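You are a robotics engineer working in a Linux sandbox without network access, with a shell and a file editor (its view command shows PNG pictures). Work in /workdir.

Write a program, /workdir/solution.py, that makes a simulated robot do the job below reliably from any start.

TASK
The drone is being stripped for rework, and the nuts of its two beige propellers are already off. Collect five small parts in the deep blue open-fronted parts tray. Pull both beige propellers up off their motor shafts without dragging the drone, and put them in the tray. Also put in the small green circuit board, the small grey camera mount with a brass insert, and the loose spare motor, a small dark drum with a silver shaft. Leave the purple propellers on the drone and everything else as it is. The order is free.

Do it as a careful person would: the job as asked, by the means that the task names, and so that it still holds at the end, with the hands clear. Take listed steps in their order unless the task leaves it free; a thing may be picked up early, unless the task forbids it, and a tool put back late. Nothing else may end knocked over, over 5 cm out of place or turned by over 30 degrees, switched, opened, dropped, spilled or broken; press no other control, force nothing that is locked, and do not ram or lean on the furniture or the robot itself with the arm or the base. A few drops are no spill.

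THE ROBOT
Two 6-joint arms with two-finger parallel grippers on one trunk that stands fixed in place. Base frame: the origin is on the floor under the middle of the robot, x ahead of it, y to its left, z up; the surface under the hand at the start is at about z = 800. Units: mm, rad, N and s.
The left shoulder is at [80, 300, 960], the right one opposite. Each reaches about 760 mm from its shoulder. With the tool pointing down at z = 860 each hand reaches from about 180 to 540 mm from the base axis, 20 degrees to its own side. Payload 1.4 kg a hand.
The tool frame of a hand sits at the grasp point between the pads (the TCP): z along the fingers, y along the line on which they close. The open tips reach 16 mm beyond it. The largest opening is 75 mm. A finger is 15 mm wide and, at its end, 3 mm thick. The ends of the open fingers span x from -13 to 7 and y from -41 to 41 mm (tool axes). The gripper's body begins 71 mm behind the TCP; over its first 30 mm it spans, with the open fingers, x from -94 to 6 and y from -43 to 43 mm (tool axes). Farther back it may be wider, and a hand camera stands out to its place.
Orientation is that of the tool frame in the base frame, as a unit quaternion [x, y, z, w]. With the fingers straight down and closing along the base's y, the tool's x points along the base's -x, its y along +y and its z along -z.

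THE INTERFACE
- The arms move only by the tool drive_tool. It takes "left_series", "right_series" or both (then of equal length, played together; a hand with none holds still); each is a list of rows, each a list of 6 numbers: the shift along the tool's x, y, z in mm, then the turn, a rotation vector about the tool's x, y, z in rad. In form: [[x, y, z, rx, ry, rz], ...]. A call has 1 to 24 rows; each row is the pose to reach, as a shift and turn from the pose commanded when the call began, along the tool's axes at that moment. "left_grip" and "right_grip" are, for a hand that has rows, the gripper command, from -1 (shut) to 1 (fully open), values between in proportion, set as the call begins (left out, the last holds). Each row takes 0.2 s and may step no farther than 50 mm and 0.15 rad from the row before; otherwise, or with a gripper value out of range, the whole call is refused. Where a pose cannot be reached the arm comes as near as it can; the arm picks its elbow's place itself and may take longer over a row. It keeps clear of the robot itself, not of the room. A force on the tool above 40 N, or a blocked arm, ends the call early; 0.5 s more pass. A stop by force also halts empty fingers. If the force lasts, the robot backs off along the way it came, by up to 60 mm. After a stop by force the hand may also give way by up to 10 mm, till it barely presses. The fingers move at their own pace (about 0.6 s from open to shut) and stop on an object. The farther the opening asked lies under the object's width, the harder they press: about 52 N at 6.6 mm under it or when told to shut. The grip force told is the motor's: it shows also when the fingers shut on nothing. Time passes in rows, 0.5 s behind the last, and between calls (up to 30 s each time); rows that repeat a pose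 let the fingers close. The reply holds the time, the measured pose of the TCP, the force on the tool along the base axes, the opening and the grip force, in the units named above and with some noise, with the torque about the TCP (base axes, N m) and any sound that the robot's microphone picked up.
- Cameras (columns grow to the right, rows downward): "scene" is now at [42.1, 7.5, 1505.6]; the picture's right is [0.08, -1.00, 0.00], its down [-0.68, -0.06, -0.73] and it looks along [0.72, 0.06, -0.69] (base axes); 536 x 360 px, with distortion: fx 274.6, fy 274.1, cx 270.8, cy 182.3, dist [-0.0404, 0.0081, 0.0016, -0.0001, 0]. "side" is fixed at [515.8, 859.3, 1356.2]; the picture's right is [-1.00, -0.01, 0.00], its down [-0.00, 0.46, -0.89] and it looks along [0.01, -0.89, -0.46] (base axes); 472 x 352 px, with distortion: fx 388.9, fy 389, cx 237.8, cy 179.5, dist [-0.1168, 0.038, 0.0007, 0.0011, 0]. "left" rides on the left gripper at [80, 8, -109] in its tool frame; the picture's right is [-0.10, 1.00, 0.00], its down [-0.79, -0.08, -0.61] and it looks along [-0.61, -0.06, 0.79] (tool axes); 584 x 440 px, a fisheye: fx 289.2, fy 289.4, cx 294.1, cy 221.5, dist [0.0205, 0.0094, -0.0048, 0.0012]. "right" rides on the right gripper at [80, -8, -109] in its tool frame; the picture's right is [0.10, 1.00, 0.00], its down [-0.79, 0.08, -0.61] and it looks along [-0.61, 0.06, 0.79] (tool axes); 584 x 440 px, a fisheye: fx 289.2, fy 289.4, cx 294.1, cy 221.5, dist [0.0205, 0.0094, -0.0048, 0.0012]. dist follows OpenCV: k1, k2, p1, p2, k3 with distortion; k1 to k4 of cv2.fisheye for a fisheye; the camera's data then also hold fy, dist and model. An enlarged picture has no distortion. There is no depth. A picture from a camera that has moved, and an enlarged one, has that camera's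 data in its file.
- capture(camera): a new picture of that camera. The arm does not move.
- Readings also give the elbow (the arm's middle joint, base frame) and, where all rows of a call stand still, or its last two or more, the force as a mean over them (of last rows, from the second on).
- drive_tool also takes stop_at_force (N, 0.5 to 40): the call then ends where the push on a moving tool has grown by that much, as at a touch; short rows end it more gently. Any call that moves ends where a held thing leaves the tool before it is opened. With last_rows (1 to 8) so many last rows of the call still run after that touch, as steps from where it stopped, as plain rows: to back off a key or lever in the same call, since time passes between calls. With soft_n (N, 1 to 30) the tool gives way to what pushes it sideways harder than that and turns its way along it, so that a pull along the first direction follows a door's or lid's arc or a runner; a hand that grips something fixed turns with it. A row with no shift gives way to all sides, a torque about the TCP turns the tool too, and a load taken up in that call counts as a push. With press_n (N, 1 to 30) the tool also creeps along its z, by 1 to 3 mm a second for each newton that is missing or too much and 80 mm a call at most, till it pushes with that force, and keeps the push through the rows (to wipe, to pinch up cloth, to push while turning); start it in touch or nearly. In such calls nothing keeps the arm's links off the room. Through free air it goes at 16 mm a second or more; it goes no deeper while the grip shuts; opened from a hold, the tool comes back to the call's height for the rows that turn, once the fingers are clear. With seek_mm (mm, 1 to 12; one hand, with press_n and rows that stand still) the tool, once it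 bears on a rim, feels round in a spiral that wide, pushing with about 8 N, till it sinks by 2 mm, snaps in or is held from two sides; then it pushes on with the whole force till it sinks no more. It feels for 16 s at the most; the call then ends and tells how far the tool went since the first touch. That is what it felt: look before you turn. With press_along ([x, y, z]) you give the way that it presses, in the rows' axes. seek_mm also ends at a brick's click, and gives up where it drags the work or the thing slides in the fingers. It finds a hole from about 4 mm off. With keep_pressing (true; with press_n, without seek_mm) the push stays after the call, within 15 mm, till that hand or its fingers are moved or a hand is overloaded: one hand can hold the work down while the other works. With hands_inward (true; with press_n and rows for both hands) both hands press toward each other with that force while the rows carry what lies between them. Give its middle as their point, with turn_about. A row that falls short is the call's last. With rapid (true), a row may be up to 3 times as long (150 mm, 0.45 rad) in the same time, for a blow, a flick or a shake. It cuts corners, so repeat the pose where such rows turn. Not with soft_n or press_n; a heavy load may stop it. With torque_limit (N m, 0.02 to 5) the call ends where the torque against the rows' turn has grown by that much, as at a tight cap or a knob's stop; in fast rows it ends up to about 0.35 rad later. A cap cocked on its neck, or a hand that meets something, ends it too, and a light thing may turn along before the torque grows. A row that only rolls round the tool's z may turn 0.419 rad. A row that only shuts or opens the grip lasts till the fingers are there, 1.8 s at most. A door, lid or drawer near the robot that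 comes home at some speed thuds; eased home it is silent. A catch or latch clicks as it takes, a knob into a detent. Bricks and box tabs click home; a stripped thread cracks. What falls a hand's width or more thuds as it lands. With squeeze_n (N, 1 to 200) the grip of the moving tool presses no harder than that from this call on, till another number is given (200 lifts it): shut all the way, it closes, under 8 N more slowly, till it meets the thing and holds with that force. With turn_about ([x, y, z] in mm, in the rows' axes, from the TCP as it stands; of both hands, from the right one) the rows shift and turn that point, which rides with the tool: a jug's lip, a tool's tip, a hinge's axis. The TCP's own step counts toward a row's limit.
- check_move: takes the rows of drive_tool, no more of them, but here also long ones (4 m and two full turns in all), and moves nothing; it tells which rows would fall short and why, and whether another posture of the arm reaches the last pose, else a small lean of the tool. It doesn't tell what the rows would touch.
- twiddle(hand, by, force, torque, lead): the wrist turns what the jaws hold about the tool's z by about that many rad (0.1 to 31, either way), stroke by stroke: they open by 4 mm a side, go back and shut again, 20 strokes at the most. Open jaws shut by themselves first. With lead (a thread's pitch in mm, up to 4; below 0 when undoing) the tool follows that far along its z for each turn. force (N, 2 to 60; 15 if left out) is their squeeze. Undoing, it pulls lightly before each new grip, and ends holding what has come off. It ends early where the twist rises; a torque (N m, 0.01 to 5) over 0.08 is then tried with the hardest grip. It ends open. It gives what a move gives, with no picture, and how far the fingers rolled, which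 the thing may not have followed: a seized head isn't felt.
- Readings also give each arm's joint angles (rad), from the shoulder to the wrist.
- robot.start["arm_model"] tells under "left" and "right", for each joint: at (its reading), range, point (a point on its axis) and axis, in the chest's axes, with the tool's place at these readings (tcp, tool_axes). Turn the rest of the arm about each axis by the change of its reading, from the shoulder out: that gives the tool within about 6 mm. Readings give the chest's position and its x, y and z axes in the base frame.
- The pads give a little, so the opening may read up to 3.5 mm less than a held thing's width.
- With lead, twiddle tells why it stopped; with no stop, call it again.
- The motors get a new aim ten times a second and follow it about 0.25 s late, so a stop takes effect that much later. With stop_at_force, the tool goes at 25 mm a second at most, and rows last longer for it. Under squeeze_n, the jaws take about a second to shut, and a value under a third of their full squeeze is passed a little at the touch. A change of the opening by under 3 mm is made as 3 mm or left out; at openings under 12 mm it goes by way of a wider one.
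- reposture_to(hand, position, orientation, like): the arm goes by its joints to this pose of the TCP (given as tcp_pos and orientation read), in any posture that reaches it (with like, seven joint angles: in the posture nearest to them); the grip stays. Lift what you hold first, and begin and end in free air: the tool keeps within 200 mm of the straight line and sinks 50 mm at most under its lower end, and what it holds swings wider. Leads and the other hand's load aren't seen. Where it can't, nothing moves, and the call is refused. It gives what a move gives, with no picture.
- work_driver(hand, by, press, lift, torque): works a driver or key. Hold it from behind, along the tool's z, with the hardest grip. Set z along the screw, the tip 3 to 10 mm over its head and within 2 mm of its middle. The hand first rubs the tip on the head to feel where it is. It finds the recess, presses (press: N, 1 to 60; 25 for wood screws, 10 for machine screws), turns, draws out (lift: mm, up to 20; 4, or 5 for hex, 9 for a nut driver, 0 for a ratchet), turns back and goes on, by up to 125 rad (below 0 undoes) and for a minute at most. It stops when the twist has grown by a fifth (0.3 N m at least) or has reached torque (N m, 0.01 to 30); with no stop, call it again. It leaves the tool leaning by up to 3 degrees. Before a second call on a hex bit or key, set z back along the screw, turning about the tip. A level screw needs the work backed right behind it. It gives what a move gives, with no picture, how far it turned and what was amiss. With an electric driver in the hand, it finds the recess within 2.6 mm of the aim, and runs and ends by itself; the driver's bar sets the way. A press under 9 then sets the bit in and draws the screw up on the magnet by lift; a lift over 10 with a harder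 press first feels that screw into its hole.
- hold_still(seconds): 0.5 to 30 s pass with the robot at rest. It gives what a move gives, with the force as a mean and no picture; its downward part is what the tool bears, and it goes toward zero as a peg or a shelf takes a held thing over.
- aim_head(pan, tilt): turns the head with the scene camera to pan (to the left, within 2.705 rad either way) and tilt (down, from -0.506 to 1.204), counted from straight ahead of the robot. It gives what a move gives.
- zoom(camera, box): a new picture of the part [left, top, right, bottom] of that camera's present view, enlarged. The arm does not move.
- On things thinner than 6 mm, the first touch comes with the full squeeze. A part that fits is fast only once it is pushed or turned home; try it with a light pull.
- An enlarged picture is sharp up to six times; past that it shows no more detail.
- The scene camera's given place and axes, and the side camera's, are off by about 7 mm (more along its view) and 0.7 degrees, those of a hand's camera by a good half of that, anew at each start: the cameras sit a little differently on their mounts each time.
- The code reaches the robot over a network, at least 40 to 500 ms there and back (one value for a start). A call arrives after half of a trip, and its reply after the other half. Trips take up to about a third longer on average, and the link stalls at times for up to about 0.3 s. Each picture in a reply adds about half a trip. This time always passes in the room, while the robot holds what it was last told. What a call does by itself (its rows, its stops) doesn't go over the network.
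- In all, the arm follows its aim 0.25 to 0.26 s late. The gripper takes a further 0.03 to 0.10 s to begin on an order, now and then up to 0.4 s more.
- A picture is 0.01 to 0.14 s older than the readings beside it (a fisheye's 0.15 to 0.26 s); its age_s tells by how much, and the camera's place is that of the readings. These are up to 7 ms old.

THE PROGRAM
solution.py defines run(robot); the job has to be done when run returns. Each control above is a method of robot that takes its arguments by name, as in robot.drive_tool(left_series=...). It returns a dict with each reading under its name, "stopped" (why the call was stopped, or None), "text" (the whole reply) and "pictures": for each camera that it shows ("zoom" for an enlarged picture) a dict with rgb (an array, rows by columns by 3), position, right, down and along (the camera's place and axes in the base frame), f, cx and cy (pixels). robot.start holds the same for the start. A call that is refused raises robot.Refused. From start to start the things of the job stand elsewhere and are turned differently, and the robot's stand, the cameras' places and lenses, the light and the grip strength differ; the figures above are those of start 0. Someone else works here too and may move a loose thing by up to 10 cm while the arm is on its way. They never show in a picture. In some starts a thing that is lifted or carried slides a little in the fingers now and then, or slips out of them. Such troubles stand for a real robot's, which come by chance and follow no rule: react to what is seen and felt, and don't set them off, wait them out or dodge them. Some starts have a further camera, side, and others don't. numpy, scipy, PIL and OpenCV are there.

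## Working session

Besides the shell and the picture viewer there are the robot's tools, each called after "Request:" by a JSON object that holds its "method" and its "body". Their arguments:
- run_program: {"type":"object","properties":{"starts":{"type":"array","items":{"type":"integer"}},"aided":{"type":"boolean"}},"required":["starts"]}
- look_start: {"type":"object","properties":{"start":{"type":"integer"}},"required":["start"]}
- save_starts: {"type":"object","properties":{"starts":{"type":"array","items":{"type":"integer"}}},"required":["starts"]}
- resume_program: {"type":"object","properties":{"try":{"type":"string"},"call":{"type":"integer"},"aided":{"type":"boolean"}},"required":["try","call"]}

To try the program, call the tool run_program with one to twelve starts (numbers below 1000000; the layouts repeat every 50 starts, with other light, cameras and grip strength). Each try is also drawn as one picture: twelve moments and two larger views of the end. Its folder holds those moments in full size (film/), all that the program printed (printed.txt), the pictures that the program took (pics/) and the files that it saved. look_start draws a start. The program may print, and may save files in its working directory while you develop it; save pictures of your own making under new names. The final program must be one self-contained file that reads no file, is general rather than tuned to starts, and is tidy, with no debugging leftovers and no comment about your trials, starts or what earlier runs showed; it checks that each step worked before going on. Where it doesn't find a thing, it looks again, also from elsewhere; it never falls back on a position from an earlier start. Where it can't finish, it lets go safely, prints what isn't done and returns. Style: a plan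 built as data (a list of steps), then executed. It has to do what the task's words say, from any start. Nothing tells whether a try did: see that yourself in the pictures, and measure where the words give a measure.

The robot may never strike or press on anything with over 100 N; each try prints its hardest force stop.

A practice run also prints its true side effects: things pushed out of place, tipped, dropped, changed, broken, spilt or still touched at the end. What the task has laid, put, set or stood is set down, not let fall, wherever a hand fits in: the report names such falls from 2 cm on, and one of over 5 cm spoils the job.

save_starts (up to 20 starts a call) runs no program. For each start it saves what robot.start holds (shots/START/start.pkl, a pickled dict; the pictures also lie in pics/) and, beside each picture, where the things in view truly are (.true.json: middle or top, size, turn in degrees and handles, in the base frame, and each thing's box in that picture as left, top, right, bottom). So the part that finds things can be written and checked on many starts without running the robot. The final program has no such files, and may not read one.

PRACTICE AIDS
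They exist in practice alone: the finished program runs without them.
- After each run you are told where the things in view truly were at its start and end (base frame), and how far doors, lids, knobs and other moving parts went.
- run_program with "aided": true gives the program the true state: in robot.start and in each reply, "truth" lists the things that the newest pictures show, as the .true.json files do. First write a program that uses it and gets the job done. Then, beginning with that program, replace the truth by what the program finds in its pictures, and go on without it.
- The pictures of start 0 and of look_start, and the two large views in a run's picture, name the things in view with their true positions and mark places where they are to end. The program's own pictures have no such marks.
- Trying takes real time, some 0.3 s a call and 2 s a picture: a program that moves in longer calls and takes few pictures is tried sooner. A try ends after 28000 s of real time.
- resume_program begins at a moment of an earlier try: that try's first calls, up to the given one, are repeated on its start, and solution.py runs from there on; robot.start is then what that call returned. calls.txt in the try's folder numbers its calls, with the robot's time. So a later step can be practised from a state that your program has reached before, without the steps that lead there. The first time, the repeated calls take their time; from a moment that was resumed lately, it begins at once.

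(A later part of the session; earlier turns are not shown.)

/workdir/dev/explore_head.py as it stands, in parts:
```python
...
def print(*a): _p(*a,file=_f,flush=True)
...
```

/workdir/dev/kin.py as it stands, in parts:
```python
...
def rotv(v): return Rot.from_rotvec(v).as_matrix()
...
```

View /workdir/view/g.png

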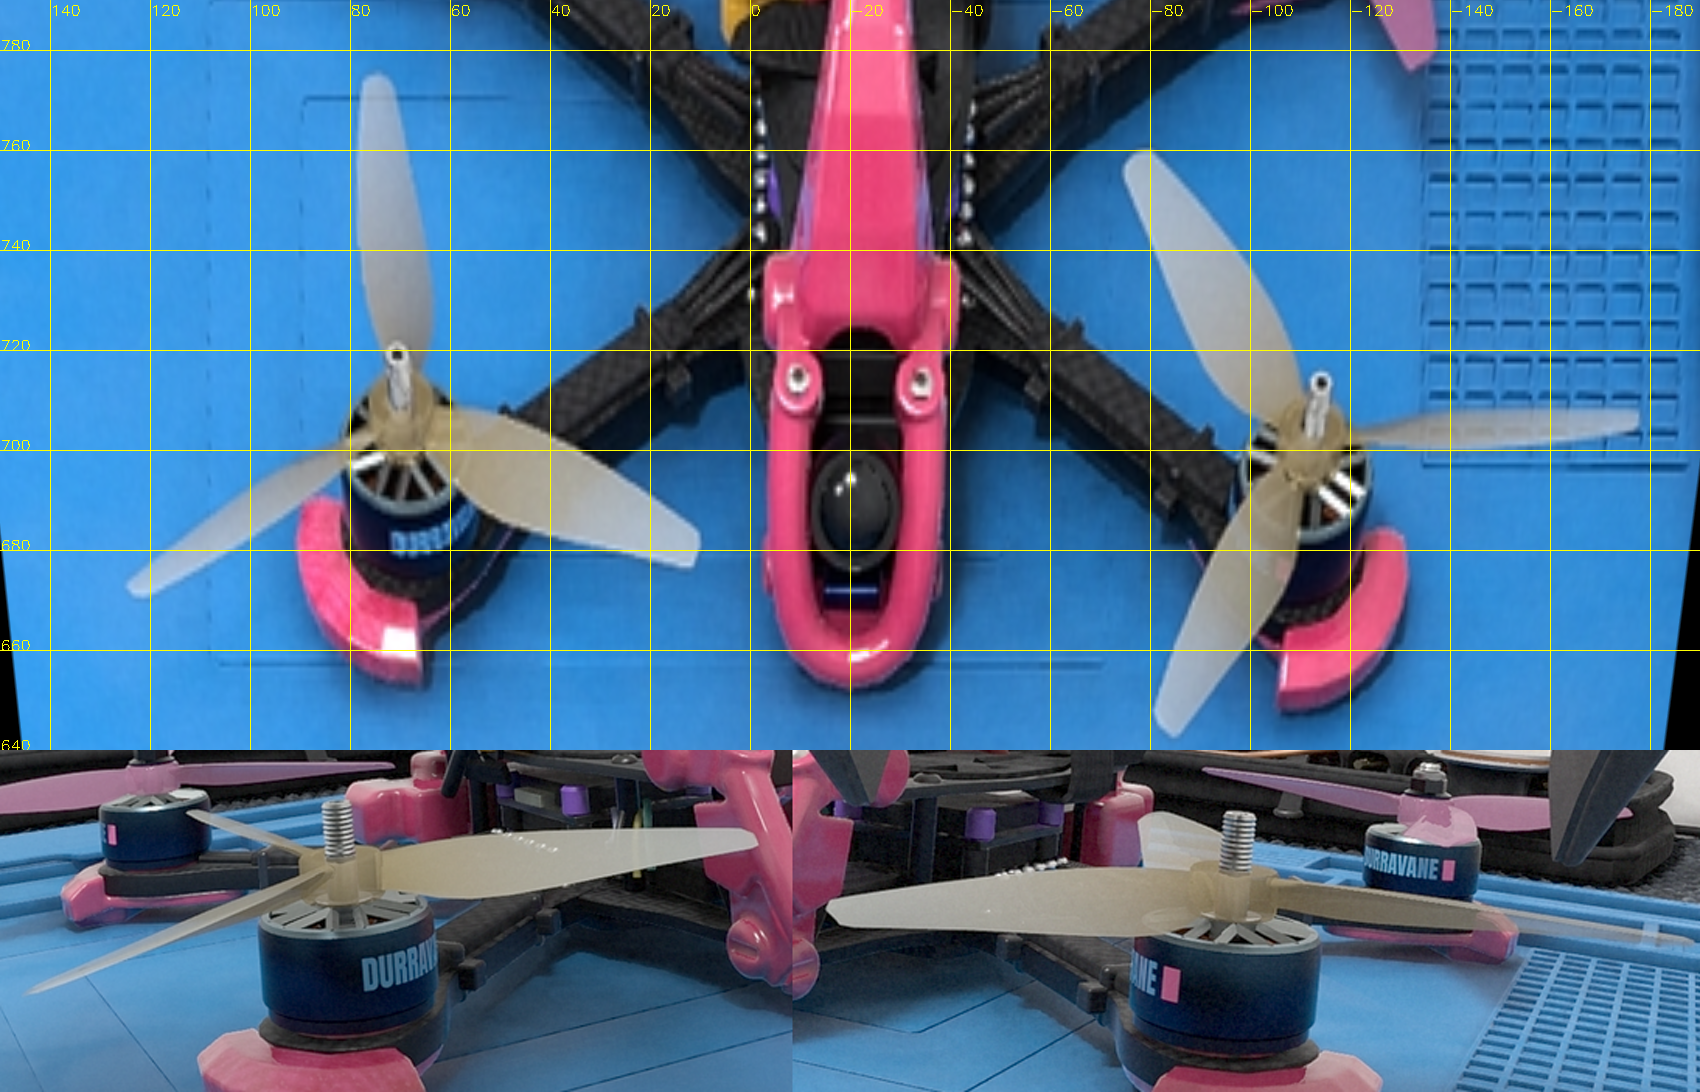

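```bash
cd /workdir; cat > dev/t7.py <<'E'
import pickle,sys,re
sys.path.insert(0,'dev')
from kin import *
np.set_printoptions(precision=1,suppress=True,linewidth=170,floatmode='fixed',sign=' ')
def ik(p,R,y0):
    W=p-R@[44,0,166.3];az=np.arctan2(W[1]-y0,W[0]-60);M=rotv([0,0,-az])@R
    b=-np.arcsin(M[1,2]);ph=np.arctan2(M[0,2],M[2,2]);ph=(ph+np.pi/2)%(2*np.pi)-np.pi/2;g=np.arctan2(M[1,0],M[1,1])
    r=np.hypot(W[0]-60,W[1]-y0)-20-74*np.sin(ph);z=W[2]-960-74*np.cos(ph)
    e=np.arccos(np.clip((r*r+z*z-264**2-252.24**2)/(2*264*252.24),-1,1));q2=np.arctan2(r,z)-np.arctan2(252.24*np.sin(e),264+252.24*np.cos(e));q4=e+.2402
    return np.array([az,q2,q4,ph-q2-q4,b,g])
for run in sys.argv[1:]:
    L=pickle.load(open(f'runs/{run}/log.pkl','rb'));s=pickle.load(open('shots/%s/start.pkl'%run.split('start')[1],'rb'))
    print(run)
    for h,y0 in(('left',300),('right',-300)):
        p=np.array(s[h+'_tcp_pos']);R=Rot.from_quat(s[h+'_orientation']).as_matrix();qp=ik(p,R,y0);E=[];D=[]
        for n,t,k,o in L:
            if h+'_series' in k:
                r=np.array(k[h+'_series'][-1]);p=p+R@r[:3];R=R@rotv(r[3:]);q=ik(p,R,y0)
                qm=ik(np.array(o[h+'_tcp_pos']),Rot.from_quat(o[h+'_orientation']).as_matrix(),y0)
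                if run.endswith('start3') and h=='left': print(h[0],'dq',1000*(q-qp),'err',1000*(qm-q))
                E.append(1000*(qm-q));D.append(np.sign(q-qp)*(abs(q-qp)>.03));qp=q
        E=np.array(E);D=np.array(D)
        print(h,'lag',-(E*D).sum(0)/np.maximum(1,abs(D).sum(0)),'sd',np.array([np.std((E*D)[D[:,j]!=0,j]) if abs(D[:,j]).any() else 0 for j in range(6)]))
E
python3 dev/t7.py 005_start3 005_start15 005_start20 004_start0
```

```text
005_start3
l dq [   0.0  -66.4 -213.5  279.9    0.0    0.0] err [ 1.7  8.3  8.7 -5.0 -0.1 -0.3]
l dq [  -4.1  343.5 -697.6   58.1   -6.0   -4.1] err [ 3.2 -9.5  3.1  1.0  1.3  5.1]
l dq [900.0 -89.2 123.8 -34.6  -0.0  -0.0] err [ -0.6  -6.0   5.7 -10.4  -2.1  -3.1]
l dq [-900.0  118.2 -248.8  130.6    0.0    0.0] err [  5.2 -12.9  16.2 -14.5   2.0  -5.3]
l dq [-800.0  329.0 -361.3  -16.7    0.0   -0.0] err [ 4.6 -8.8  5.1 -6.8 -1.0 -2.5]
l dq [   0.0  149.6   58.1 -207.7    0.0    0.0] err [  0.7  -7.9 -10.6   7.9  -1.9  -3.6]
l dq [   0.0  -15.2  266.5 -251.3    0.0    0.0] err [-1.8  0.5 12.7 -6.5 -1.9 -5.0]
l dq [  78.6 -113.5   73.8   40.7   26.9 -973.3] err [-4.5 17.1 -1.1 -1.1 -3.7  1.6]
l dq [ -78.6  111.5 -228.9  116.4  -26.9  973.3] err [  2.9 -12.1   6.1  -6.2   2.5  -2.1]
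l dq [  -0.0  146.7  -36.6 -546.4   -0.0   -0.0] err [  0.8 -14.4   5.3   7.4  -0.4  -5.4]
l dq [   0.0 -254.5   65.2  363.8    0.0    0.0] err [  3.6   2.3  16.6 -19.4   3.3   1.4]
l dq [ 500.0 -209.6  103.6  455.1   -0.0    0.0] err [  9.0  -3.3   8.7 -11.7   4.1   6.2]
l dq [1200.0 -258.6  303.2  -79.4   -0.0   -0.0] err [ 1.8 -7.9  7.8 -6.6 -8.9  3.0]
left lag [ 1.0  6.3  0.4  4.1 -0.0  1.9] sd [ 4.7  7.9  9.4  8.7  0.0  0.3]
right lag [13.2 12.7 15.3 10.3 -0.0  5.6] sd [ 20.6   6.7  12.2  13.2   0.0   3.0]
005_start15
left lag [ 1.8  6.1 -0.3  6.3 -0.0  5.4] sd [  2.9  15.4  16.7   7.3   0.0   2.4]
right lag [12.8 12.6  7.9  7.2 -0.0  7.5] sd [ 21.5   5.6  11.8  16.8   0.0   1.5]
005_start20
left lag [ 1.8  6.9  1.0  0.8 -0.0  4.2] sd [  1.8   9.7  10.4   4.8   0.0   1.8]
right lag [14.7 13.7 10.1 10.6 -0.0  3.8] sd [ 20.2   5.1   8.4  14.4   0.0   0.7]
004_start0
left lag [ 2.4 14.0  9.2  4.0 -0.0  6.1] sd [ 1.2  5.7  7.3  5.7  0.0  2.1]
right lag [-0.2 11.6  6.6  5.6 -0.0 -0.0] sd [ 0.0  0.5  0.3  2.6  0.0  0.0]
```

```bash
mkdir -p /workdir/src; cd /workdir; cat > src/10_base.py <<'E'
"""Collect two beige propellers, a circuit board, a camera mount and a spare motor in the blue tray.

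All places are kept in the frame of the head camera's map of the bench. A hand camera's picture is
matched against that map to tell where the hand truly is, since the motors' readings are off.
Units are mm, rad and N.
"""
import copy
import itertools
from dataclasses import dataclass

import cv2
import numpy as np
from scipy.optimize import least_squares, minimize
from scipy.spatial.transform import Rotation

BENCH = 800.0
UP = np.array([0.0, 0.0, 1.0])
FULL_OPENING = 75.0
rad = np.radians


class Trouble(Exception):
    """A step did not work; the plan may look again and retry it."""


# ---------------------------------------------------------------- geometry

def unit(v):
    return np.asarray(v, float) / np.linalg.norm(v)


def heading(angle):
    return np.array([np.cos(angle), np.sin(angle), 0.0])


def wrap(angle, period=2 * np.pi):
    return (angle + period / 2) % period - period / 2


def turn(vector):
    return cv2.Rodrigues(np.asarray(vector, float))[0]


def turn_of(matrix):
    return Rotation.from_matrix(matrix).as_rotvec()


def tool_axes(yaw, lean=0.0, side_lean=0.0):
    """Fingers down with the camera behind them, leaning toward yaw and then to the side."""
    return turn(yaw * UP) @ turn([0, -lean, 0]) @ turn([side_lean, 0, 0]) @ np.diag([-1.0, 1.0, -1.0])


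@dataclass
class Pose:
    p: np.ndarray
    R: np.ndarray

    def __matmul__(self, other):
        return Pose(self.p + self.R @ other.p, self.R @ other.R)

    def inverse(self):
        return Pose(-self.R.T @ self.p, self.R.T)

    def carry(self, points):
        return np.asarray(points, float) @ self.R.T + self.p

    def local(self, points):
        return (np.asarray(points, float) - self.p) @ self.R

    def shifted(self, shift):
        return Pose(self.p + shift, self.R)

    def nudged(self, twist):
        """Shifted and turned (about its own origin) along the base axes."""
        return Pose(self.p + twist[:3], turn(twist[3:]) @ self.R)

    def twist_to(self, other):
        return np.r_[other.p - self.p, turn_of(other.R @ self.R.T)]

    def line_to(self, other, step=40.0, angle=0.12):
        twist = self.twist_to(other)
        count = int(max(1, np.ceil(np.linalg.norm(twist[:3]) / step), np.ceil(np.linalg.norm(twist[3:]) / angle)))
        return [self.nudged(twist * (i + 1) / count) for i in range(count)]


# ---------------------------------------------------------------- pictures

class View:
    """A picture with its lens and its camera's pose."""

    def __init__(self, picture):
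        self.rgb = np.asarray(picture["rgb"])
        self.height, self.width = self.rgb.shape[:2]
        u, _, vt = np.linalg.svd(np.array([picture["right"], picture["down"], picture["along"]], float).T)
        self.pose = Pose(np.array(picture["position"], float), u @ vt)
        self.focal = np.array([picture["f"], picture.get("fy", picture["f"])])
        self.middle = np.array([picture["cx"], picture["cy"]])
        self.dist = np.array(picture.get("dist", np.zeros(5)), float)
        self.fisheye = picture.get("model") == "fisheye"
        self.usable = np.ones((self.height, self.width), bool)
        if self.fisheye:
            rows, columns = np.mgrid[:self.height, :self.width]
            self.usable = np.hypot(columns - self.middle[0], rows - self.middle[1]) < 1.08 * self.focal[0]

    def placed(self, pose):
        view = copy.copy(self)
        view.pose = pose
        return view

    def _fisheye_gain(self, angle):
        k, a2 = self.dist, np.minimum(angle * angle, 2.5)
        return 1 + a2 * (k[0] + a2 * (k[1] + a2 * (k[2] + a2 * k[3])))

    def _project(self, local):
        x, y, z, k = local[..., 0], local[..., 1], local[..., 2], self.dist
        if self.fisheye:
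            r = np.maximum(np.hypot(x, y), 1e-9)
            angle = np.arctan2(r, z)
            gain = angle * self._fisheye_gain(angle) / r
            a, b = x * gain, y * gain
        else:
            z = np.maximum(z, 1e-3)
            x, y = x / z, y / z
            r2 = np.minimum(x * x + y * y, 4.0)
            gain = 1 + r2 * (k[0] + r2 * (k[1] + r2 * k[4]))
            a = x * gain + 2 * k[2] * x * y + k[3] * (r2 + 2 * x * x)
            b = y * gain + k[2] * (r2 + 2 * y * y) + 2 * k[3] * x * y
        return np.stack([a, b], -1) * self.focal + self.middle

    def pixels(self, points):
        return self._project(self.pose.local(points))

    def local_rays(self, pixels):
        m = (np.asarray(pixels, float) - self.middle) / self.focal
        if self.fisheye:
            angle = r = np.maximum(np.linalg.norm(m, axis=-1, keepdims=True), 1e-9)
            for _ in range(6):
                angle = r / self._fisheye_gain(angle)
            return np.concatenate([m / r * np.sin(angle), np.cos(angle)], -1)
        rays = np.concatenate([m, np.ones_like(m[..., :1])], -1)
        for _ in range(6):
            rays[..., :2] += (pixels - self._project(rays)) / self.focal
        return rays / np.linalg.norm(rays, axis=-1, keepdims=True)

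    def on_level(self, pixels, z):
        rays = self.local_rays(pixels) @ self.pose.R.T
        return self.pose.p + rays * ((z - self.pose.p[2]) / rays[..., 2:])

    def sample(self, image, points):
        """The image's values where a 2D array of points shows, and which of them are in sight."""
        uv = np.clip(self.pixels(points), -10, 5000).astype(np.float32)
        seen = cv2.remap(self.usable.astype(np.float32), uv[..., 0], uv[..., 1], cv2.INTER_LINEAR) > 0.99
        return cv2.remap(image.astype(np.float32), uv[..., 0], uv[..., 1], cv2.INTER_LINEAR), seen


def level_grid(x_range, y_range, z, cell):
    x, y = np.meshgrid(np.arange(*x_range, cell), np.arange(*y_range, cell), indexing="ij")
    return np.stack([x, y, np.full_like(x, z)], -1).astype(float)


def blur(image, sigma):
    return cv2.GaussianBlur(image.astype(np.float32), (0, 0), sigma)


class BenchMap:
    """The bench top's mottling seen from straight above; tells where a hand camera really is."""

    CELL, PATCH = 1.5, 14

    def __init__(self):
        self.grid = level_grid((160, 900), (-480, 660), BENCH, self.CELL)
        self.texture = np.zeros(self.grid.shape[:2], np.float32)
        self.known = np.zeros(self.grid.shape[:2], bool)

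    def _flatten(self, view, window=np.s_[:, :]):
        grid = self.grid[window]
        grey, seen = view.sample(blur(np.log(view.rgb.mean(-1) + 12), 0.7), grid)
        blue, _ = view.sample(tray_colour(view.rgb), grid)
        seen &= blue < 0.1
        fine, coarse = (blur(grey * seen, s) / (blur(seen, s) + 1e-6) for s in (1.0, 6.0))
        return (np.tanh((fine - coarse) / 0.08) * seen).astype(np.float32), seen

    def add(self, view):
        texture, seen = self._flatten(view)
        seen = cv2.erode(seen.astype(np.uint8), np.ones((5, 5))) > 0
        self.texture[seen] = texture[seen]
        self.known |= seen

    def _matches(self, view, reach):
        """Bench points as the view places them, and where the map has the same patches."""
        h, height = self.PATCH, view.pose.p[2] - BENCH
        near = np.linalg.norm(self.grid[..., :2] - view.pose.p[:2], axis=-1) < 3.2 * height + 60
        if height < 15 or not near.any():
            return np.zeros((0, 3)), np.zeros((0, 3))
        rows, columns = np.flatnonzero(near.any(1)), np.flatnonzero(near.any(0))
        window = np.s_[rows[0]:rows[-1] + 1, columns[0]:columns[-1] + 1]
        texture, seen = self._flatten(view, window)
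        grid, padded = self.grid[window], np.pad(self.texture[window], reach)
        whole = cv2.erode((seen & (self.known & near)[window]).astype(np.uint8), np.ones((2 * h + 1, 2 * h + 1)),
                          borderValue=0)
        stride = int(np.clip(np.sqrt(whole.sum() / 500), 5, 16))
        here, there = [], []
        for i, j in np.argwhere(whole[::stride, ::stride]) * stride:
            score = cv2.matchTemplate(padded[i - h:i + h + 2 * reach + 1, j - h:j + h + 2 * reach + 1],
                                      texture[i - h:i + h + 1, j - h:j + h + 1], cv2.TM_CCOEFF_NORMED)
            _, best, _, (b, a) = cv2.minMaxLoc(score)
            if best > 0.55 and 0 < a < 2 * reach and 0 < b < 2 * reach:
                shift = [a + peak_offset(score[a - 1:a + 2, b]) - reach, b + peak_offset(score[a, b - 1:b + 2]) - reach, 0]
                here.append(grid[i, j])
                there.append(grid[i, j] + self.CELL * np.array(shift))
        return np.array(here), np.array(there)

    def locate(self, view, reach=28):
        """The camera's true pose and the information matrix of that fit, or None."""
        guess, twist = view.pose, np.zeros(6)
        for reach, tolerance in ((reach, 4.0), (6, 2.0), (3, 1.2)):
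            here, there = self._matches(view, reach)
            if len(here) < 25:
                return None
            _, agree = cv2.findHomography(here[:, :2], there[:, :2], cv2.RANSAC, tolerance)
            agree = agree.ravel() > 0
            if agree.sum() < 20:
                return None
            rays, there = view.local_rays(view.pixels(here[agree])), there[agree]

            def misfit(twist):
                pose = guess.nudged(twist)
                d = rays @ pose.R.T
                return np.r_[(pose.p + d * ((BENCH - pose.p[2]) / d[:, 2:]) - there)[:, :2].ravel(),
                             twist[:3] / 15, twist[3:] / 0.1]

            fit = least_squares(misfit, twist, loss="soft_l1", f_scale=0.7, x_scale=[1, 1, 1, 0.01, 0.01, 0.01])
            twist = fit.x
            view = view.placed(guess.nudged(twist))
        if agree.sum() < 0.25 * len(agree) or np.linalg.norm(twist[:3]) > 45 or np.linalg.norm(twist[3:]) > 0.2:
            return None
        return view.pose, fit.jac.T @ fit.jac / 4.0


def peak_offset(three):
    return 0.5 * (three[0] - three[2]) / min(three[0] - 2 * three[1] + three[2], -1e-6)


def tray_colour(rgb):
    """1 where a pixel has the tray's deep blue, as opposed to the work mat's sky blue."""
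    r, g, b = np.moveaxis(blur(rgb, 0.7), -1, 0)
    return ((b - r > 0.27 * b) & (b - r > 12) & (g - r < 0.44 * (b - r)) & (g - r > 0.02 * (b - r))).astype(np.float32)


E
cat > src/20_arm.py <<'E'
# ---------------------------------------------------------------- the arms

UPPER_ARM, FOREARM, WRIST_LINK, ELBOW_BEND = 264.0, 252.24, 74.0, 0.2402
WRIST_TO_TCP = np.array([44.0, 0.0, 166.3])
JOINT_LOW = np.array([-2.4, -1.45, 0.42, -1.49, -1.45, -2.0])
JOINT_HIGH = np.array([2.4, 2.0, 2.95, 1.49, 1.45, 2.0])
FINGER_CORNER = np.array([6.5, 0.0, 15.5])
FINGER_BASE = 32.0


class Arm:
    """One arm. Poses are true ones, in the map's frame, unless their name says 'read'."""

    def __init__(self, robot, side):
        self.robot, self.side = robot, side
        self.sign = 1.0 if side == "left" else -1.0
        self.root = np.array(robot.start["chest position"]) + [60.0, 300.0 * self.sign, 0.0]
        self.reply = robot.start
        self.commanded = self.read_pose()
        self.camera = self.commanded.inverse() @ View(robot.start["pictures"][side]).pose
        # Joint offsets (6) and the map's shift and turn (6), tracked by a Kalman filter.
        self.errors = np.zeros(12)
        self.covariance = np.diag(np.r_[rad([1.0, 1.0, 1.5, 3.0, 3.0, 3.0]), [10.0] * 3, [0.01] * 3] ** 2)
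        self.squeeze = None

    # -- kinematics

    def links(self, q):
        """The tool's pose, and a point and the direction of each joint's axis."""
        R, p = np.eye(3), self.root.copy()
        points, axes = [], []
        offsets = ([0, 0, 0], [20, 0, 0], [0, 0, UPPER_ARM], [-60, 0, 245], [0, 0, WRIST_LINK], [0, 0, 0])
        for angle, offset, axis in zip(q, offsets, np.eye(3)[[2, 1, 1, 1, 0, 2]]):
            p = p + R @ offset
            points.append(p)
            axes.append(R @ axis)
            R = R @ turn(axis * angle)
        return Pose(p + R @ WRIST_TO_TCP, R), np.array(points), np.array(axes)

    def joints(self, read):
        """Joint angles for a read pose; the elbow's goes below its limit where the pose is too far."""
        wrist = read.p - read.R @ WRIST_TO_TCP - self.root
        yaw = np.arctan2(wrist[1], wrist[0])
        m = turn(-yaw * UP) @ read.R
        pitch = wrap(np.arctan2(m[0, 2], m[2, 2]) - np.pi * 0.75) + np.pi * 0.75
        r = np.hypot(wrist[0], wrist[1]) - 20 - WRIST_LINK * np.sin(pitch)
        z = wrist[2] - WRIST_LINK * np.cos(pitch)
        bend = np.arccos(np.clip((r * r + z * z - UPPER_ARM ** 2 - FOREARM ** 2) / (2 * UPPER_ARM * FOREARM), -1, 1))
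        shoulder = np.arctan2(r, z) - np.arctan2(FOREARM * np.sin(bend), UPPER_ARM + FOREARM * np.cos(bend))
        elbow = bend + ELBOW_BEND
        return np.array([yaw, shoulder, elbow, pitch - shoulder - elbow,
                         -np.arcsin(np.clip(m[1, 2], -1, 1)), np.arctan2(m[1, 0], m[1, 1])])

    def _error_matrix(self, read):
        _, points, axes = self.links(self.joints(read))
        return np.hstack([np.vstack([np.cross(axes, read.p - points).T, axes.T]), np.eye(6)])

    def as_true(self, read):
        return read.nudged(self._error_matrix(read) @ self.errors)

    def as_read(self, pose):
        read = pose
        for _ in range(3):
            read = pose.nudged(-self._error_matrix(read) @ self.errors)
        return read

    def slack(self, read):
        """How far the nearest joint is from its limit; below zero the pose is out of reach."""
        q = self.joints(read)
        return min((q - JOINT_LOW).min(), (JOINT_HIGH - q).min())

    # -- readings

    def read_pose(self):
        return Pose(np.array(self.reply[self.side + "_tcp_pos"]),
                    Rotation.from_quat(self.reply[self.side + "_orientation"]).as_matrix())

    def pose(self):
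        return self.as_true(self.read_pose())

    def opening(self):
        return self.reply[self.side + "_gripper_width"]

    def force(self):
        return np.array(self.reply[self.side + "_force"])

    # -- moving

    def drive(self, reads, opening=None, **options):
        """Run through read poses; tells whether the robot stopped early."""
        for first in range(0, len(reads), 24):
            part = reads[first:first + 24]
            steps = [self.commanded.inverse() @ read for read in part]
            options[self.side + "_series"] = [np.r_[s.p, turn_of(s.R)].tolist() for s in steps]
            if opening is not None:
                options[self.side + "_grip"] = float(np.clip(2 * opening / FULL_OPENING - 1, -1, 1))
            self.reply = self.robot.drive_tool(**options)
            self.commanded = part[-1]
            if self.reply["stopped"] or any("out of reach" in key for key in self.reply):
                self.commanded = self.read_pose()
                return True
        return False

    def move(self, pose, step=40.0, opening=None, **options):
        """In a straight line to the pose."""
        return self.drive(self.commanded.line_to(self.as_read(pose), step), opening, **options)

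    def push_by(self, shift, step=3.0, **options):
        """Shift the aim, keeping whatever lead it has over the soft joints."""
        return self.drive(self.commanded.line_to(self.commanded.shifted(shift), step), **options)

    def settle(self, pose, within=0.8, tries=8):
        """Lead the soft joints on till the hand rests at the pose; gives the distance left."""
        target = self.as_read(pose)
        for _ in range(tries):
            miss = self.read_pose().twist_to(target)
            if np.linalg.norm(miss[:3]) < within and np.linalg.norm(miss[3:]) < 0.012 * max(within, 1):
                break
            aim = self.commanded.nudged(miss)
            if np.linalg.norm(aim.p - target.p) > 25 or self.drive(self.commanded.line_to(aim, 4.0)):
                break
        return np.linalg.norm(self.read_pose().p - target.p)

    def grip(self, opening, squeeze=None, rows=4):
        options = {} if squeeze is None else {"squeeze_n": float(squeeze)}
        self.drive([self.commanded] * rows, opening, **options)
        return self.opening()

    # -- the hand camera

    def look(self):
        view = View(self.robot.capture(camera=self.side)["pictures"][self.side])
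        self._hide_own_hand(view)
        return view.placed(self.pose() @ self.camera)

    def _hide_own_hand(self, view):
        own, half = view.placed(self.camera), self.opening() / 2
        finger = [(x, y, z) for x, z, thick in ((8, 17, 3), (-6, 17, 3), (8, -12, 9), (8, -58, 34), (8, -73, 34), (-97, -58, 34))
                  for y in (half - 1, half + thick)]
        body = [(x, y, z) for x, z in ((9, -62), (9, -95), (-15, -150), (-97, -62)) for y in (-46, 0, 46)]
        mask = np.zeros(view.usable.shape, np.uint8)
        for points in (np.array(finger), np.array(finger) * [1, -1, 1], body):
            cv2.fillConvexPoly(mask, cv2.convexHull(own.pixels(points).astype(np.int32)), 1)
        view.usable = view.usable & (cv2.dilate(mask, np.ones((7, 7))) == 0)

    def calibrate_camera(self, view):
        """Find the camera's true seat on the hand from the open fingertips, dark before a light wall."""
        own, rays = view.placed(self.camera), []
        half = self.opening() / 2 + 0.8
        for side in (-1, 1):
            u, v = own.pixels(FINGER_CORNER + [0, side * half, 0]).astype(int)
            patch = cv2.resize(view.rgb[v - 30:v + 40, u - 35:u + 35].max(-1), None, fx=4, fy=4,
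                               interpolation=cv2.INTER_CUBIC)
            light, dark = np.percentile(patch, [70, 2])
            _, labels, stats, _ = cv2.connectedComponentsWithStats((patch < 0.55 * light + 0.45 * dark).astype(np.uint8))
            finger = np.bincount(labels[-1], minlength=2)[1:].argmax() + 1
            if light < 1.8 * dark or len(stats) < 2 or not 8 < stats[finger, cv2.CC_STAT_TOP] < 230:
                return False
            rows, columns = np.nonzero(labels == finger)
            tip = np.array([columns[rows <= rows.min() + 3].mean(), rows.min()])
            rays.append(self.camera.R @ own.local_rays((tip + 0.5) / 4 - 0.5 + [u - 35, v - 30]))
        ranges = np.linalg.lstsq(np.array([-rays[0], rays[1]]).T, [0, 2 * half, 0], rcond=None)[0]
        left, right = rays[0] * ranges[0], rays[1] * ranges[1]
        seat = FINGER_CORNER - (left + right) / 2
        if np.linalg.norm(right - left - [0, 2 * half, 0]) > 3.5 or np.linalg.norm(seat - self.camera.p) > 14:
            return False
        self.camera = Pose(seat, self.camera.R)
        return True

    def correct(self, camera_pose, information):
        """Take in a measured pose of the hand camera."""
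        read, seen = self.read_pose(), camera_pose @ self.camera.inverse()
        lever = np.eye(6)
        lever[:3, 3:] = np.cross(np.eye(3), seen.p - camera_pose.p).T
        noise = lever @ np.linalg.inv(information) @ lever.T
        self.covariance += np.diag(np.r_[[0.002] * 3, [0.006] * 3, [1.0] * 3, [0.002] * 3] ** 2)
        H = self._error_matrix(read)
        gain = self.covariance @ H.T @ np.linalg.inv(H @ self.covariance @ H.T + noise)
        self.errors += gain @ (read.twist_to(seen) - H @ self.errors)
        self.covariance -= gain @ H @ self.covariance


E
cat > dev/log.py <<'E'


# ---- development only
import pickle,time,traceback
np.set_printoptions(precision=1,suppress=True,linewidth=190)
_f=open("out.txt","w")
def dbg(*a): print('[%d]'%len(_LOG),*a,file=_f,flush=True)
_LOG=[]
class Logged:
    def __init__(s,r): s._r=r;s.start=r.start;s.Refused=r.Refused
    def __getattr__(s,name):
        def f(**kw):
            o=getattr(s._r,name)(**kw);_LOG.append((name,kw,o))
            if o.get('stopped'): dbg('STOPPED',o['stopped'])
            for l in o.get('text','').split('\n'):
                if not any(l.startswith(x) for x in('clock','left_','right_','chest','head pan','taken','left joints allow','right joints allow')) and 'times; it has' not in l: dbg('TEXT',l)
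            return o
        return f
_run=run
def run(robot):
    try: _run(Logged(robot))
    except Exception: dbg(traceback.format_exc());raise
    finally: pickle.dump((robot.start,_LOG),open('log.pkl','wb'))
E
cat > dev/t8.py <<'E'
import pickle,sys,time
exec(open('src/10_base.py').read()+open('src/20_arm.py').read())
np.set_printoptions(precision=1,suppress=True,linewidth=170,floatmode='fixed',sign=' ')
class R: pass
for run in sys.argv[1:]:
    L=pickle.load(open(f'runs/{run}/log.pkl','rb'));r=R();r.start=pickle.load(open('shots/%s/start.pkl'%run.split('start')[1],'rb'))
    A={h:Arm(r,h) for h in('left','right')};M=BenchMap();print(run)
    for n,t,k,o in L:
        if t=='sc': M.add(View(o['pictures']['zoom']))
        if 'left_tcp_pos' in o:
            for a in A.values(): a.reply=o
        if n=='capture' and k['camera']!='scene':
            a=A[k['camera']];r.capture=lambda camera:o;v=a.look();t0=time.time()
            f=M.locate(v)
            if f is None: print('fail');continue
            p0=a.pose();a.correct(*f);tw=p0.twist_to(a.pose());seen=f[0]@a.camera.inverse()
            print(a.side[0],p0.p,'innov',tw[:3],np.degrees(tw[3:]),'left',seen.p-a.pose().p,'sd',np.sqrt(np.diag(np.linalg.inv(f[1])))*[1,1,1,57,57,57],'%.1fs'%(time.time()-t0))
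E
python3 dev/t8.py 005_start15 005_start20
```

```text
005_start15
l [ 392.3  -45.0 1002.5] innov [  6.2   9.2 -14.6] [ 3.5  2.2  0.1] left [ 0.0 -0.0  0.0] sd [ 0.6  0.6  0.6  0.1  0.1  0.1] 0.5s
l [424.8 -62.0 912.3] innov [ 1.4 -0.8  0.7] [ 0.1 -0.1 -0.0] left [ 0.0 -0.1  0.1] sd [ 0.4  0.5  0.6  0.1  0.1  0.1] 0.5s
l [429.1 -64.3 849.3] innov [-0.2 -0.9  0.0] [ 0.1  0.1 -0.3] left [ 0.0 -0.2 -0.0] sd [ 0.4  0.9  0.7  0.2  0.2  0.1] 0.5s
l [424.2 -64.2 875.9] innov [-3.9 -0.6  0.2] [-0.2 -0.0 -0.3] left [-0.1 -0.0 -0.0] sd [ 0.3  0.4  0.3  0.1  0.1  0.1] 0.5s
l [425.7 -64.6 888.8] innov [ 4.1  1.9 -0.1] [ 0.1 -0.1  0.5] left [ 0.2  0.1  0.2] sd [ 0.4  0.6  0.6  0.1  0.1  0.1] 0.5s
l [ 519.7 -148.6  863.7] innov [-1.6 -0.6 -0.1] [-0.4  0.4 -0.5] left [ 0.1  0.2 -0.1] sd [ 0.9  0.7  0.8  0.2  0.2  0.2] 0.4s
l [459.1 -92.1 932.6] innov [ 0.8 -0.9 -1.4] [ 0.1  0.1  0.0] left [ 0.1 -0.1 -0.0] sd [ 0.6  0.6  0.6  0.1  0.1  0.1] 0.5s
l [ 468.1  174.7  988.2] innov [-0.7 -2.2  4.6] [-0.5 -0.4  0.1] left [-0.1 -0.1  0.2] sd [ 0.7  0.4  0.5  0.0  0.1  0.0] 0.5s
r [ 445.0 -135.5 1005.0] innov [  0.3 -14.7  -2.7] [-1.7  2.9  2.8] left [ 0.0 -0.0  0.0] sd [ 0.4  0.5  0.5  0.1  0.1  0.0] 0.5s
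r [ 445.1 -150.0  922.6] innov [ 2.2  0.6 -0.8] [-0.0 -0.3 -0.0] left [ 0.1  0.1 -0.0] sd [ 0.4  0.6  0.4  0.1  0.1  0.1] 0.5s
r [ 448.1 -149.1  864.3] innov [-0.4 -0.5 -0.3] [ 0.1  0.2  0.0] left [ 0.0 -0.0 -0.0] sd [ 0.2  0.3  0.3  0.0  0.1  0.0] 0.4s
r [ 445.2 -149.4  893.3] innov [-3.1  2.6 -0.3] [ 0.3 -0.3  0.2] left [-0.6  0.4 -0.3] sd [ 0.5  0.6  0.4  0.1  0.1  0.1] 0.5s
r [ 446.0 -150.5  900.9] innov [ 2.2 -3.5  0.5] [-0.3 -0.2 -0.3] left [ 0.1 -0.1  0.0] sd [ 0.6  0.4  0.4  0.1  0.2  0.0] 0.5s
r [ 537.2 -167.5  886.0] innov [ 0.9  3.3 -1.9] [ 0.7  1.4  0.7] left [ 0.2 -0.0  0.1] sd [ 0.3  0.4  0.4  0.0  0.1  0.1] 0.4s
005_start20
l [ 394.4  -44.2 1002.4] innov [-3.1 16.8  1.7] [ 2.1  0.8 -0.9] left [ 0.0  0.0  0.0] sd [ 0.6  0.5  0.6  0.1  0.1  0.1] 0.5s
l [419.4 -55.3 926.9] innov [-0.4  0.6 -1.3] [-0.2 -0.0 -0.1] left [-0.1  0.1 -0.2] sd [ 0.5  0.5  0.7  0.1  0.1  0.1] 0.5s
l [418.3 -54.5 858.5] innov [ 0.7 -0.0 -0.6] [ 0.0  0.1 -0.0] left [ 0.1 -0.0 -0.0] sd [ 0.4  0.9  0.7  0.2  0.1  0.1] 0.4s
l [416.9 -56.1 891.3] innov [-6.6 -3.8 -0.3] [-0.0  0.2 -0.4] left [-0.1 -0.1 -0.0] sd [ 0.3  0.3  0.3  0.0  0.1  0.0] 0.5s
l [414.6 -58.6 903.1] innov [ 6.2  2.8  0.7] [ 0.3 -0.2  0.7] left [ 0.2  0.2  0.3] sd [ 0.4  0.5  0.6  0.1  0.1  0.1] 0.4s
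l [ 507.1 -139.8  880.9] innov [-3.3  0.4 -2.8] [-0.1  0.7 -0.6] left [-0.0  0.7  0.1] sd [ 0.7  0.9  0.7  0.2  0.2  0.2] 0.4s
l [448.0 -83.9 950.1] innov [ 0.6  0.8  1.4] [-0.3 -0.2 -0.1] left [ 0.1  0.2 -0.0] sd [ 0.6  0.6  0.5  0.1  0.1  0.1] 0.4s
l [  458.4   186.2  1000.3] innov [ 3.3 -0.5  4.8] [ 0.2 -0.7 -0.1] left [-0.1 -0.1  0.2] sd [ 0.6  0.3  0.4  0.0  0.1  0.0] 0.5s
r [ 448.1 -137.5 1002.1] innov [-4.0 -2.0 -5.5] [-3.2  3.0 -2.4] left [ 0.0  0.0  0.0] sd [ 0.4  0.3  0.4  0.0  0.1  0.0] 0.5s
r [ 442.4 -139.5  920.3] innov [ 2.0  0.5  0.6] [-0.2 -0.3  0.0] left [ 0.0  0.0  0.0] sd [ 0.5  0.3  0.3  0.0  0.1  0.0] 0.5s
r [ 445.3 -138.2  863.5] innov [-0.0 -0.5 -0.8] [-0.1  0.3 -0.1] left [ 0.0 -0.0  0.0] sd [ 0.3  0.2  0.2  0.0  0.1  0.0] 0.5s
r [ 444.6 -135.9  890.2] innov [ 2.1  1.7 -0.1] [ 0.1 -0.5  0.5] left [-0.0  0.1 -0.1] sd [ 0.4  0.5  0.4  0.1  0.1  0.1] 0.5s
r [ 446.3 -139.4  900.2] innov [-1.4 -1.5  1.4] [-0.1  0.2 -0.5] left [-0.0 -0.0  0.0] sd [ 0.4  0.2  0.3  0.0  0.1  0.0] 0.5s
r [ 534.6 -150.8  883.1] innov [-0.9  3.7 -2.5] [-0.3  0.7  0.3] left [ 0.1  0.1  0.1] sd [ 0.4  0.4  0.4  0.1  0.1  0.1] 0.4s
```

```bash
cd /workdir; cat > dev/t9.py <<'E'
import pickle,sys,json
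exec(open('src/10_base.py').read())
out=[]
for run,st in (('004_start0',0),('005_start3',3),('005_start15',15),('005_start20',20)):
    L=pickle.load(open(f'runs/{run}/log.pkl','rb'))
    out.append([o['pictures']['zoom']['rgb'][:355] for n,t,k,o in L if t=='sc'][3])
v=View([o for n,t,k,o in L if n=='capture'][0]['pictures']['scene'])
im=np.ascontiguousarray(v.rgb[:355])
for y in(-300,-400,-500,-600):
    P=v.pixels([[x,y,800] for x in range(300,1101,100)]).astype(np.int32);cv2.polylines(im,[P],False,(255,0,0));cv2.putText(im,str(y),tuple(P[0]),0,.4,(255,0,0))
out.append(im)
s=pickle.load(open('shots/20/start.pkl','rb'));out.append(cv2.resize(s['pictures']['side']['rgb'],(536,355)))
cv2.imwrite('view/g.png',np.vstack([np.hstack(out[:3]),np.hstack(out[3:])])[:,:,::-1])
E
python3 dev/t9.py
```

```text
(no output)
```

View /workdir/view/g.png

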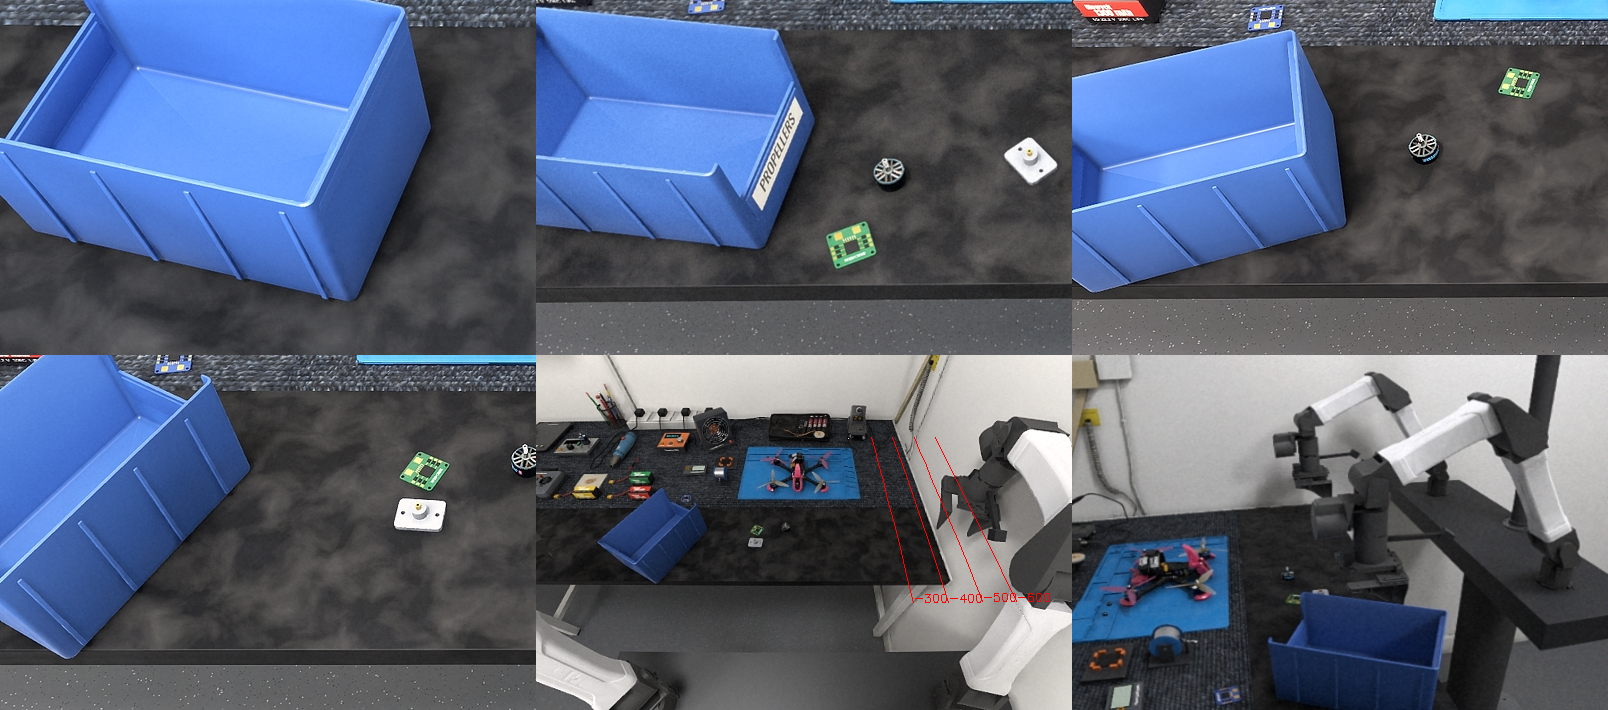

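```bash
cd /workdir; cat > src/30_see.py <<'E'
# ---------------------------------------------------------------- finding things

BLADE_LENGTH = 65.0
MOUNTED_LEVEL = BENCH + 42.0
THIRDS = np.arange(3) * 2 * np.pi / 3


@dataclass
class Thing:
    kind: str
    p: np.ndarray
    yaw: float = 0.0
    score: float = 0.0

    @property
    def pose(self):
        return Pose(self.p, turn(self.yaw * UP))


def peaks(score, least, apart):
    """Local maxima of a score picture, the best first."""
    tops = np.argwhere((score >= cv2.dilate(score, np.ones((apart, apart)))) & (score > least))
    return sorted(map(tuple, tops), key=lambda at: -score[at])


def paleness(view):
    return np.log(view.rgb[..., :2].min(-1) + 25.0)


def fit_propeller(view, centre, yaw):
    """Refine a propeller's hub and heading from the middle lines of its blades."""
    pale, across, radii = paleness(view), np.arange(-13, 13.1, 0.5), np.arange(24.0, 57, 2)
    for _ in range(3):
        rows, misses = [], []
        for angle in yaw + THIRDS:
            along, side = heading(angle), heading(angle + np.pi / 2)
            strip, seen = view.sample(pale, centre + radii[:, None, None] * along + across[None, :, None] * side)
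            for radius, line, whole in zip(radii, strip, seen.all(1)):
                top = 18 + line[18:-18].argmax()
                floors = np.percentile(line[:top], 15), np.percentile(line[top:], 15)
                low, high = (np.flatnonzero(line < (line[top] + floor) / 2) for floor in floors)
                if whole and line[top] - max(floors) > 0.12 and (low < top).any() and (high > top).any():
                    rows.append([side[0], side[1], radius])
                    misses.append((across[low[low < top].max()] + across[high[high > top].min()]) / 2)
        if len(rows) < 20:
            return None
        rows, misses = np.array(rows), np.array(misses)
        step = least_squares(lambda s: np.r_[rows @ s - misses, 0.2 * s[:2]], np.zeros(3), loss="soft_l1", f_scale=0.5).x
        centre, yaw = centre + [step[0], step[1], 0], yaw + step[2]
    return centre, yaw


def find_propellers(view, level, x_range, y_range):
    """Beige three-bladed propellers lying flat at that level."""
    cell = 1.5
    grid = level_grid(x_range, y_range, level, cell)
    pale, seen = view.sample(paleness(view), grid)
    pale[~seen] = np.median(pale[seen]) if seen.any() else 0
    offsets = level_grid((-60, 61), (-60, 61), 0, cell)
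    angles = rad(np.arange(0, 360, 5))
    blades = []
    for angle in angles:
        along, across = offsets @ heading(angle), offsets @ heading(angle + np.pi / 2)
        strips = [((along > 22) & (along < 58) & (abs(across - at) < 2.2)).astype(np.float32) for at in (0, -13, 13)]
        middle, left, right = (cv2.filter2D(pale, -1, strip / strip.sum()) for strip in strips)
        blades.append(middle - np.maximum(left, right))
    scores = np.reshape(blades, (3, -1) + pale.shape).min(0)
    found = []
    for at in peaks(scores.max(0), 0.12, 21)[:8]:
        fit = fit_propeller(view, grid[at], angles[scores[:, at[0], at[1]].argmax()])
        if fit is None:
            continue
        roots = fit[0] + np.arange(12.0, 30, 2)[:, None, None] * np.array([heading(fit[1] + a) for a in THIRDS])
        r, g, b = np.median(view.sample(view.rgb, roots)[0].reshape(-1, 3), 0)
        if 0.82 * r < g < 1.25 * r and b < 1.15 * g and all(np.linalg.norm(fit[0] - f.p) > 25 for f in found):
            found.append(Thing("propeller", fit[0], fit[1], scores.max(0)[at]))
    return found


E
cat > dev/t10.py <<'E'
import pickle,sys,json,time
exec(open('src/10_base.py').read()+open('src/30_see.py').read())
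np.set_printoptions(precision=1,suppress=True,linewidth=170)
for run,st in (('004_start0',0),('005_start3',3),('005_start15',15),('005_start20',20)):
    L=pickle.load(open(f'runs/{run}/log.pkl','rb'))
    v=View([o['pictures']['zoom'] for n,t,k,o in L if t=='sc'][0]);t0=time.time()
    print(run,[(f.p,round(np.degrees(f.yaw),1),round(float(f.score),2)) for f in find_propellers(v,842,(520,920),(-350,250))],time.time()-t0)
for st in range(12):
    s=pickle.load(open(f'shots/{st}/start.pkl','rb'));v=View(s['pictures']['scene'])
    print(st,[(f.p,round(np.degrees(f.yaw)),round(float(f.score),2)) for f in find_propellers(v,842,(520,920),(-350,250))])
E
python3 dev/t10.py | sed 's/array//g;s/np.float64//g'
```

```text
004_start0 [(([ 702.6, -112.8,  842. ]), (33.2), 0.79), (([707.8,  69.6, 842. ]), (3.9), 0.69), (([918.8,  39. , 842. ]), (33.2), 0.49), (([839.2, -32.4, 842. ]), (45.2), 0.3), (([850.4,   7.1, 842. ]), (73.1), 0.25)] 1.5871164798736572
005_start3 [(([756.6, -48.7, 842. ]), (33.8), 0.78), (([760.2, 133.1, 842. ]), (4.7), 0.66), (([880.2,  48.4, 842. ]), (64.4), 0.25)] 1.540635585784912
005_start15 [(([748.8, -65.9, 842. ]), (33.5), 0.76), (([752.1, 115.6, 842. ]), (4.3), 0.67)] 1.532165765762329
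005_start20 [(([747. , -55.9, 842. ]), (33.4), 0.77), (([752., 127., 842.]), (4.1), 0.66), (([899.4,  39. , 842. ]), (31.7), 0.4)] 1.545408010482788
0 [(([ 703. , -110.4,  842. ]), 33, 0.56), (([708.7,  71.4, 842. ]), 5, 0.45)]
1 [(([ 703.9, -149.8,  842. ]), 32, 0.58), (([714. ,  31.6, 842. ]), 3, 0.53), (([828. , -65.7, 842. ]), 69, 0.23)]
2 [(([654.8, -94.3, 842. ]), 34, 0.6), (([659.6,  88.8, 842. ]), 5, 0.49)]
3 [(([758.6, -45.2, 842. ]), 34, 0.48), (([761.4, 136.3, 842. ]), 5, 0.38), (([739.8, 117.4, 842. ]), 26, 0.23)]
4 [(([636.7, -67.6, 842. ]), 5, 0.58), (([ 634.2, -243.4,  842. ]), 34, 0.53)]
5 [(([698.2, -29.7, 842. ]), 4, 0.61), (([ 693.7, -209.9,  842. ]), 33, 0.56)]
6 [(([ 726.9, -181.3,  842. ]), 33, 0.58), (([731.5,   5.2, 842. ]), 4, 0.55), (([ 866.4, -107. ,  842. ]), 48, 0.22)]
7 [(([ 692.2, -102.9,  842. ]), 33, 0.56), (([698.7,  76.1, 842. ]), 4, 0.47), (([824.4, -30.5, 842. ]), 44, 0.2)]
8 [(([694.4, -20.4, 842. ]), 5, 0.58), (([ 690.5, -201.1,  842. ]), 34, 0.57)]
9 [(([ 648.9, -173.2,  842. ]), 33, 0.62), (([651.6,   8.9, 842. ]), 5, 0.52), (([696.1, 224.9, 842. ]), 82, 0.27), (([721.5, 236.9, 842. ]), 108, 0.26)]
10 [(([ 695.6, -163. ,  842. ]), 33, 0.62), (([702.7,  16.5, 842. ]), 4, 0.57)]
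11 [(([ 755.6, -164.2,  842. ]), 33, 0.5), (([758.6,  18.2, 842. ]), 5, 0.48), (([871.9, -48.6, 842. ]), 104, 0.27), (([803.9, 235.8, 842. ]), 84, 0.26), (([890.2, -87.5, 842. ]), 48, 0.22)]
```

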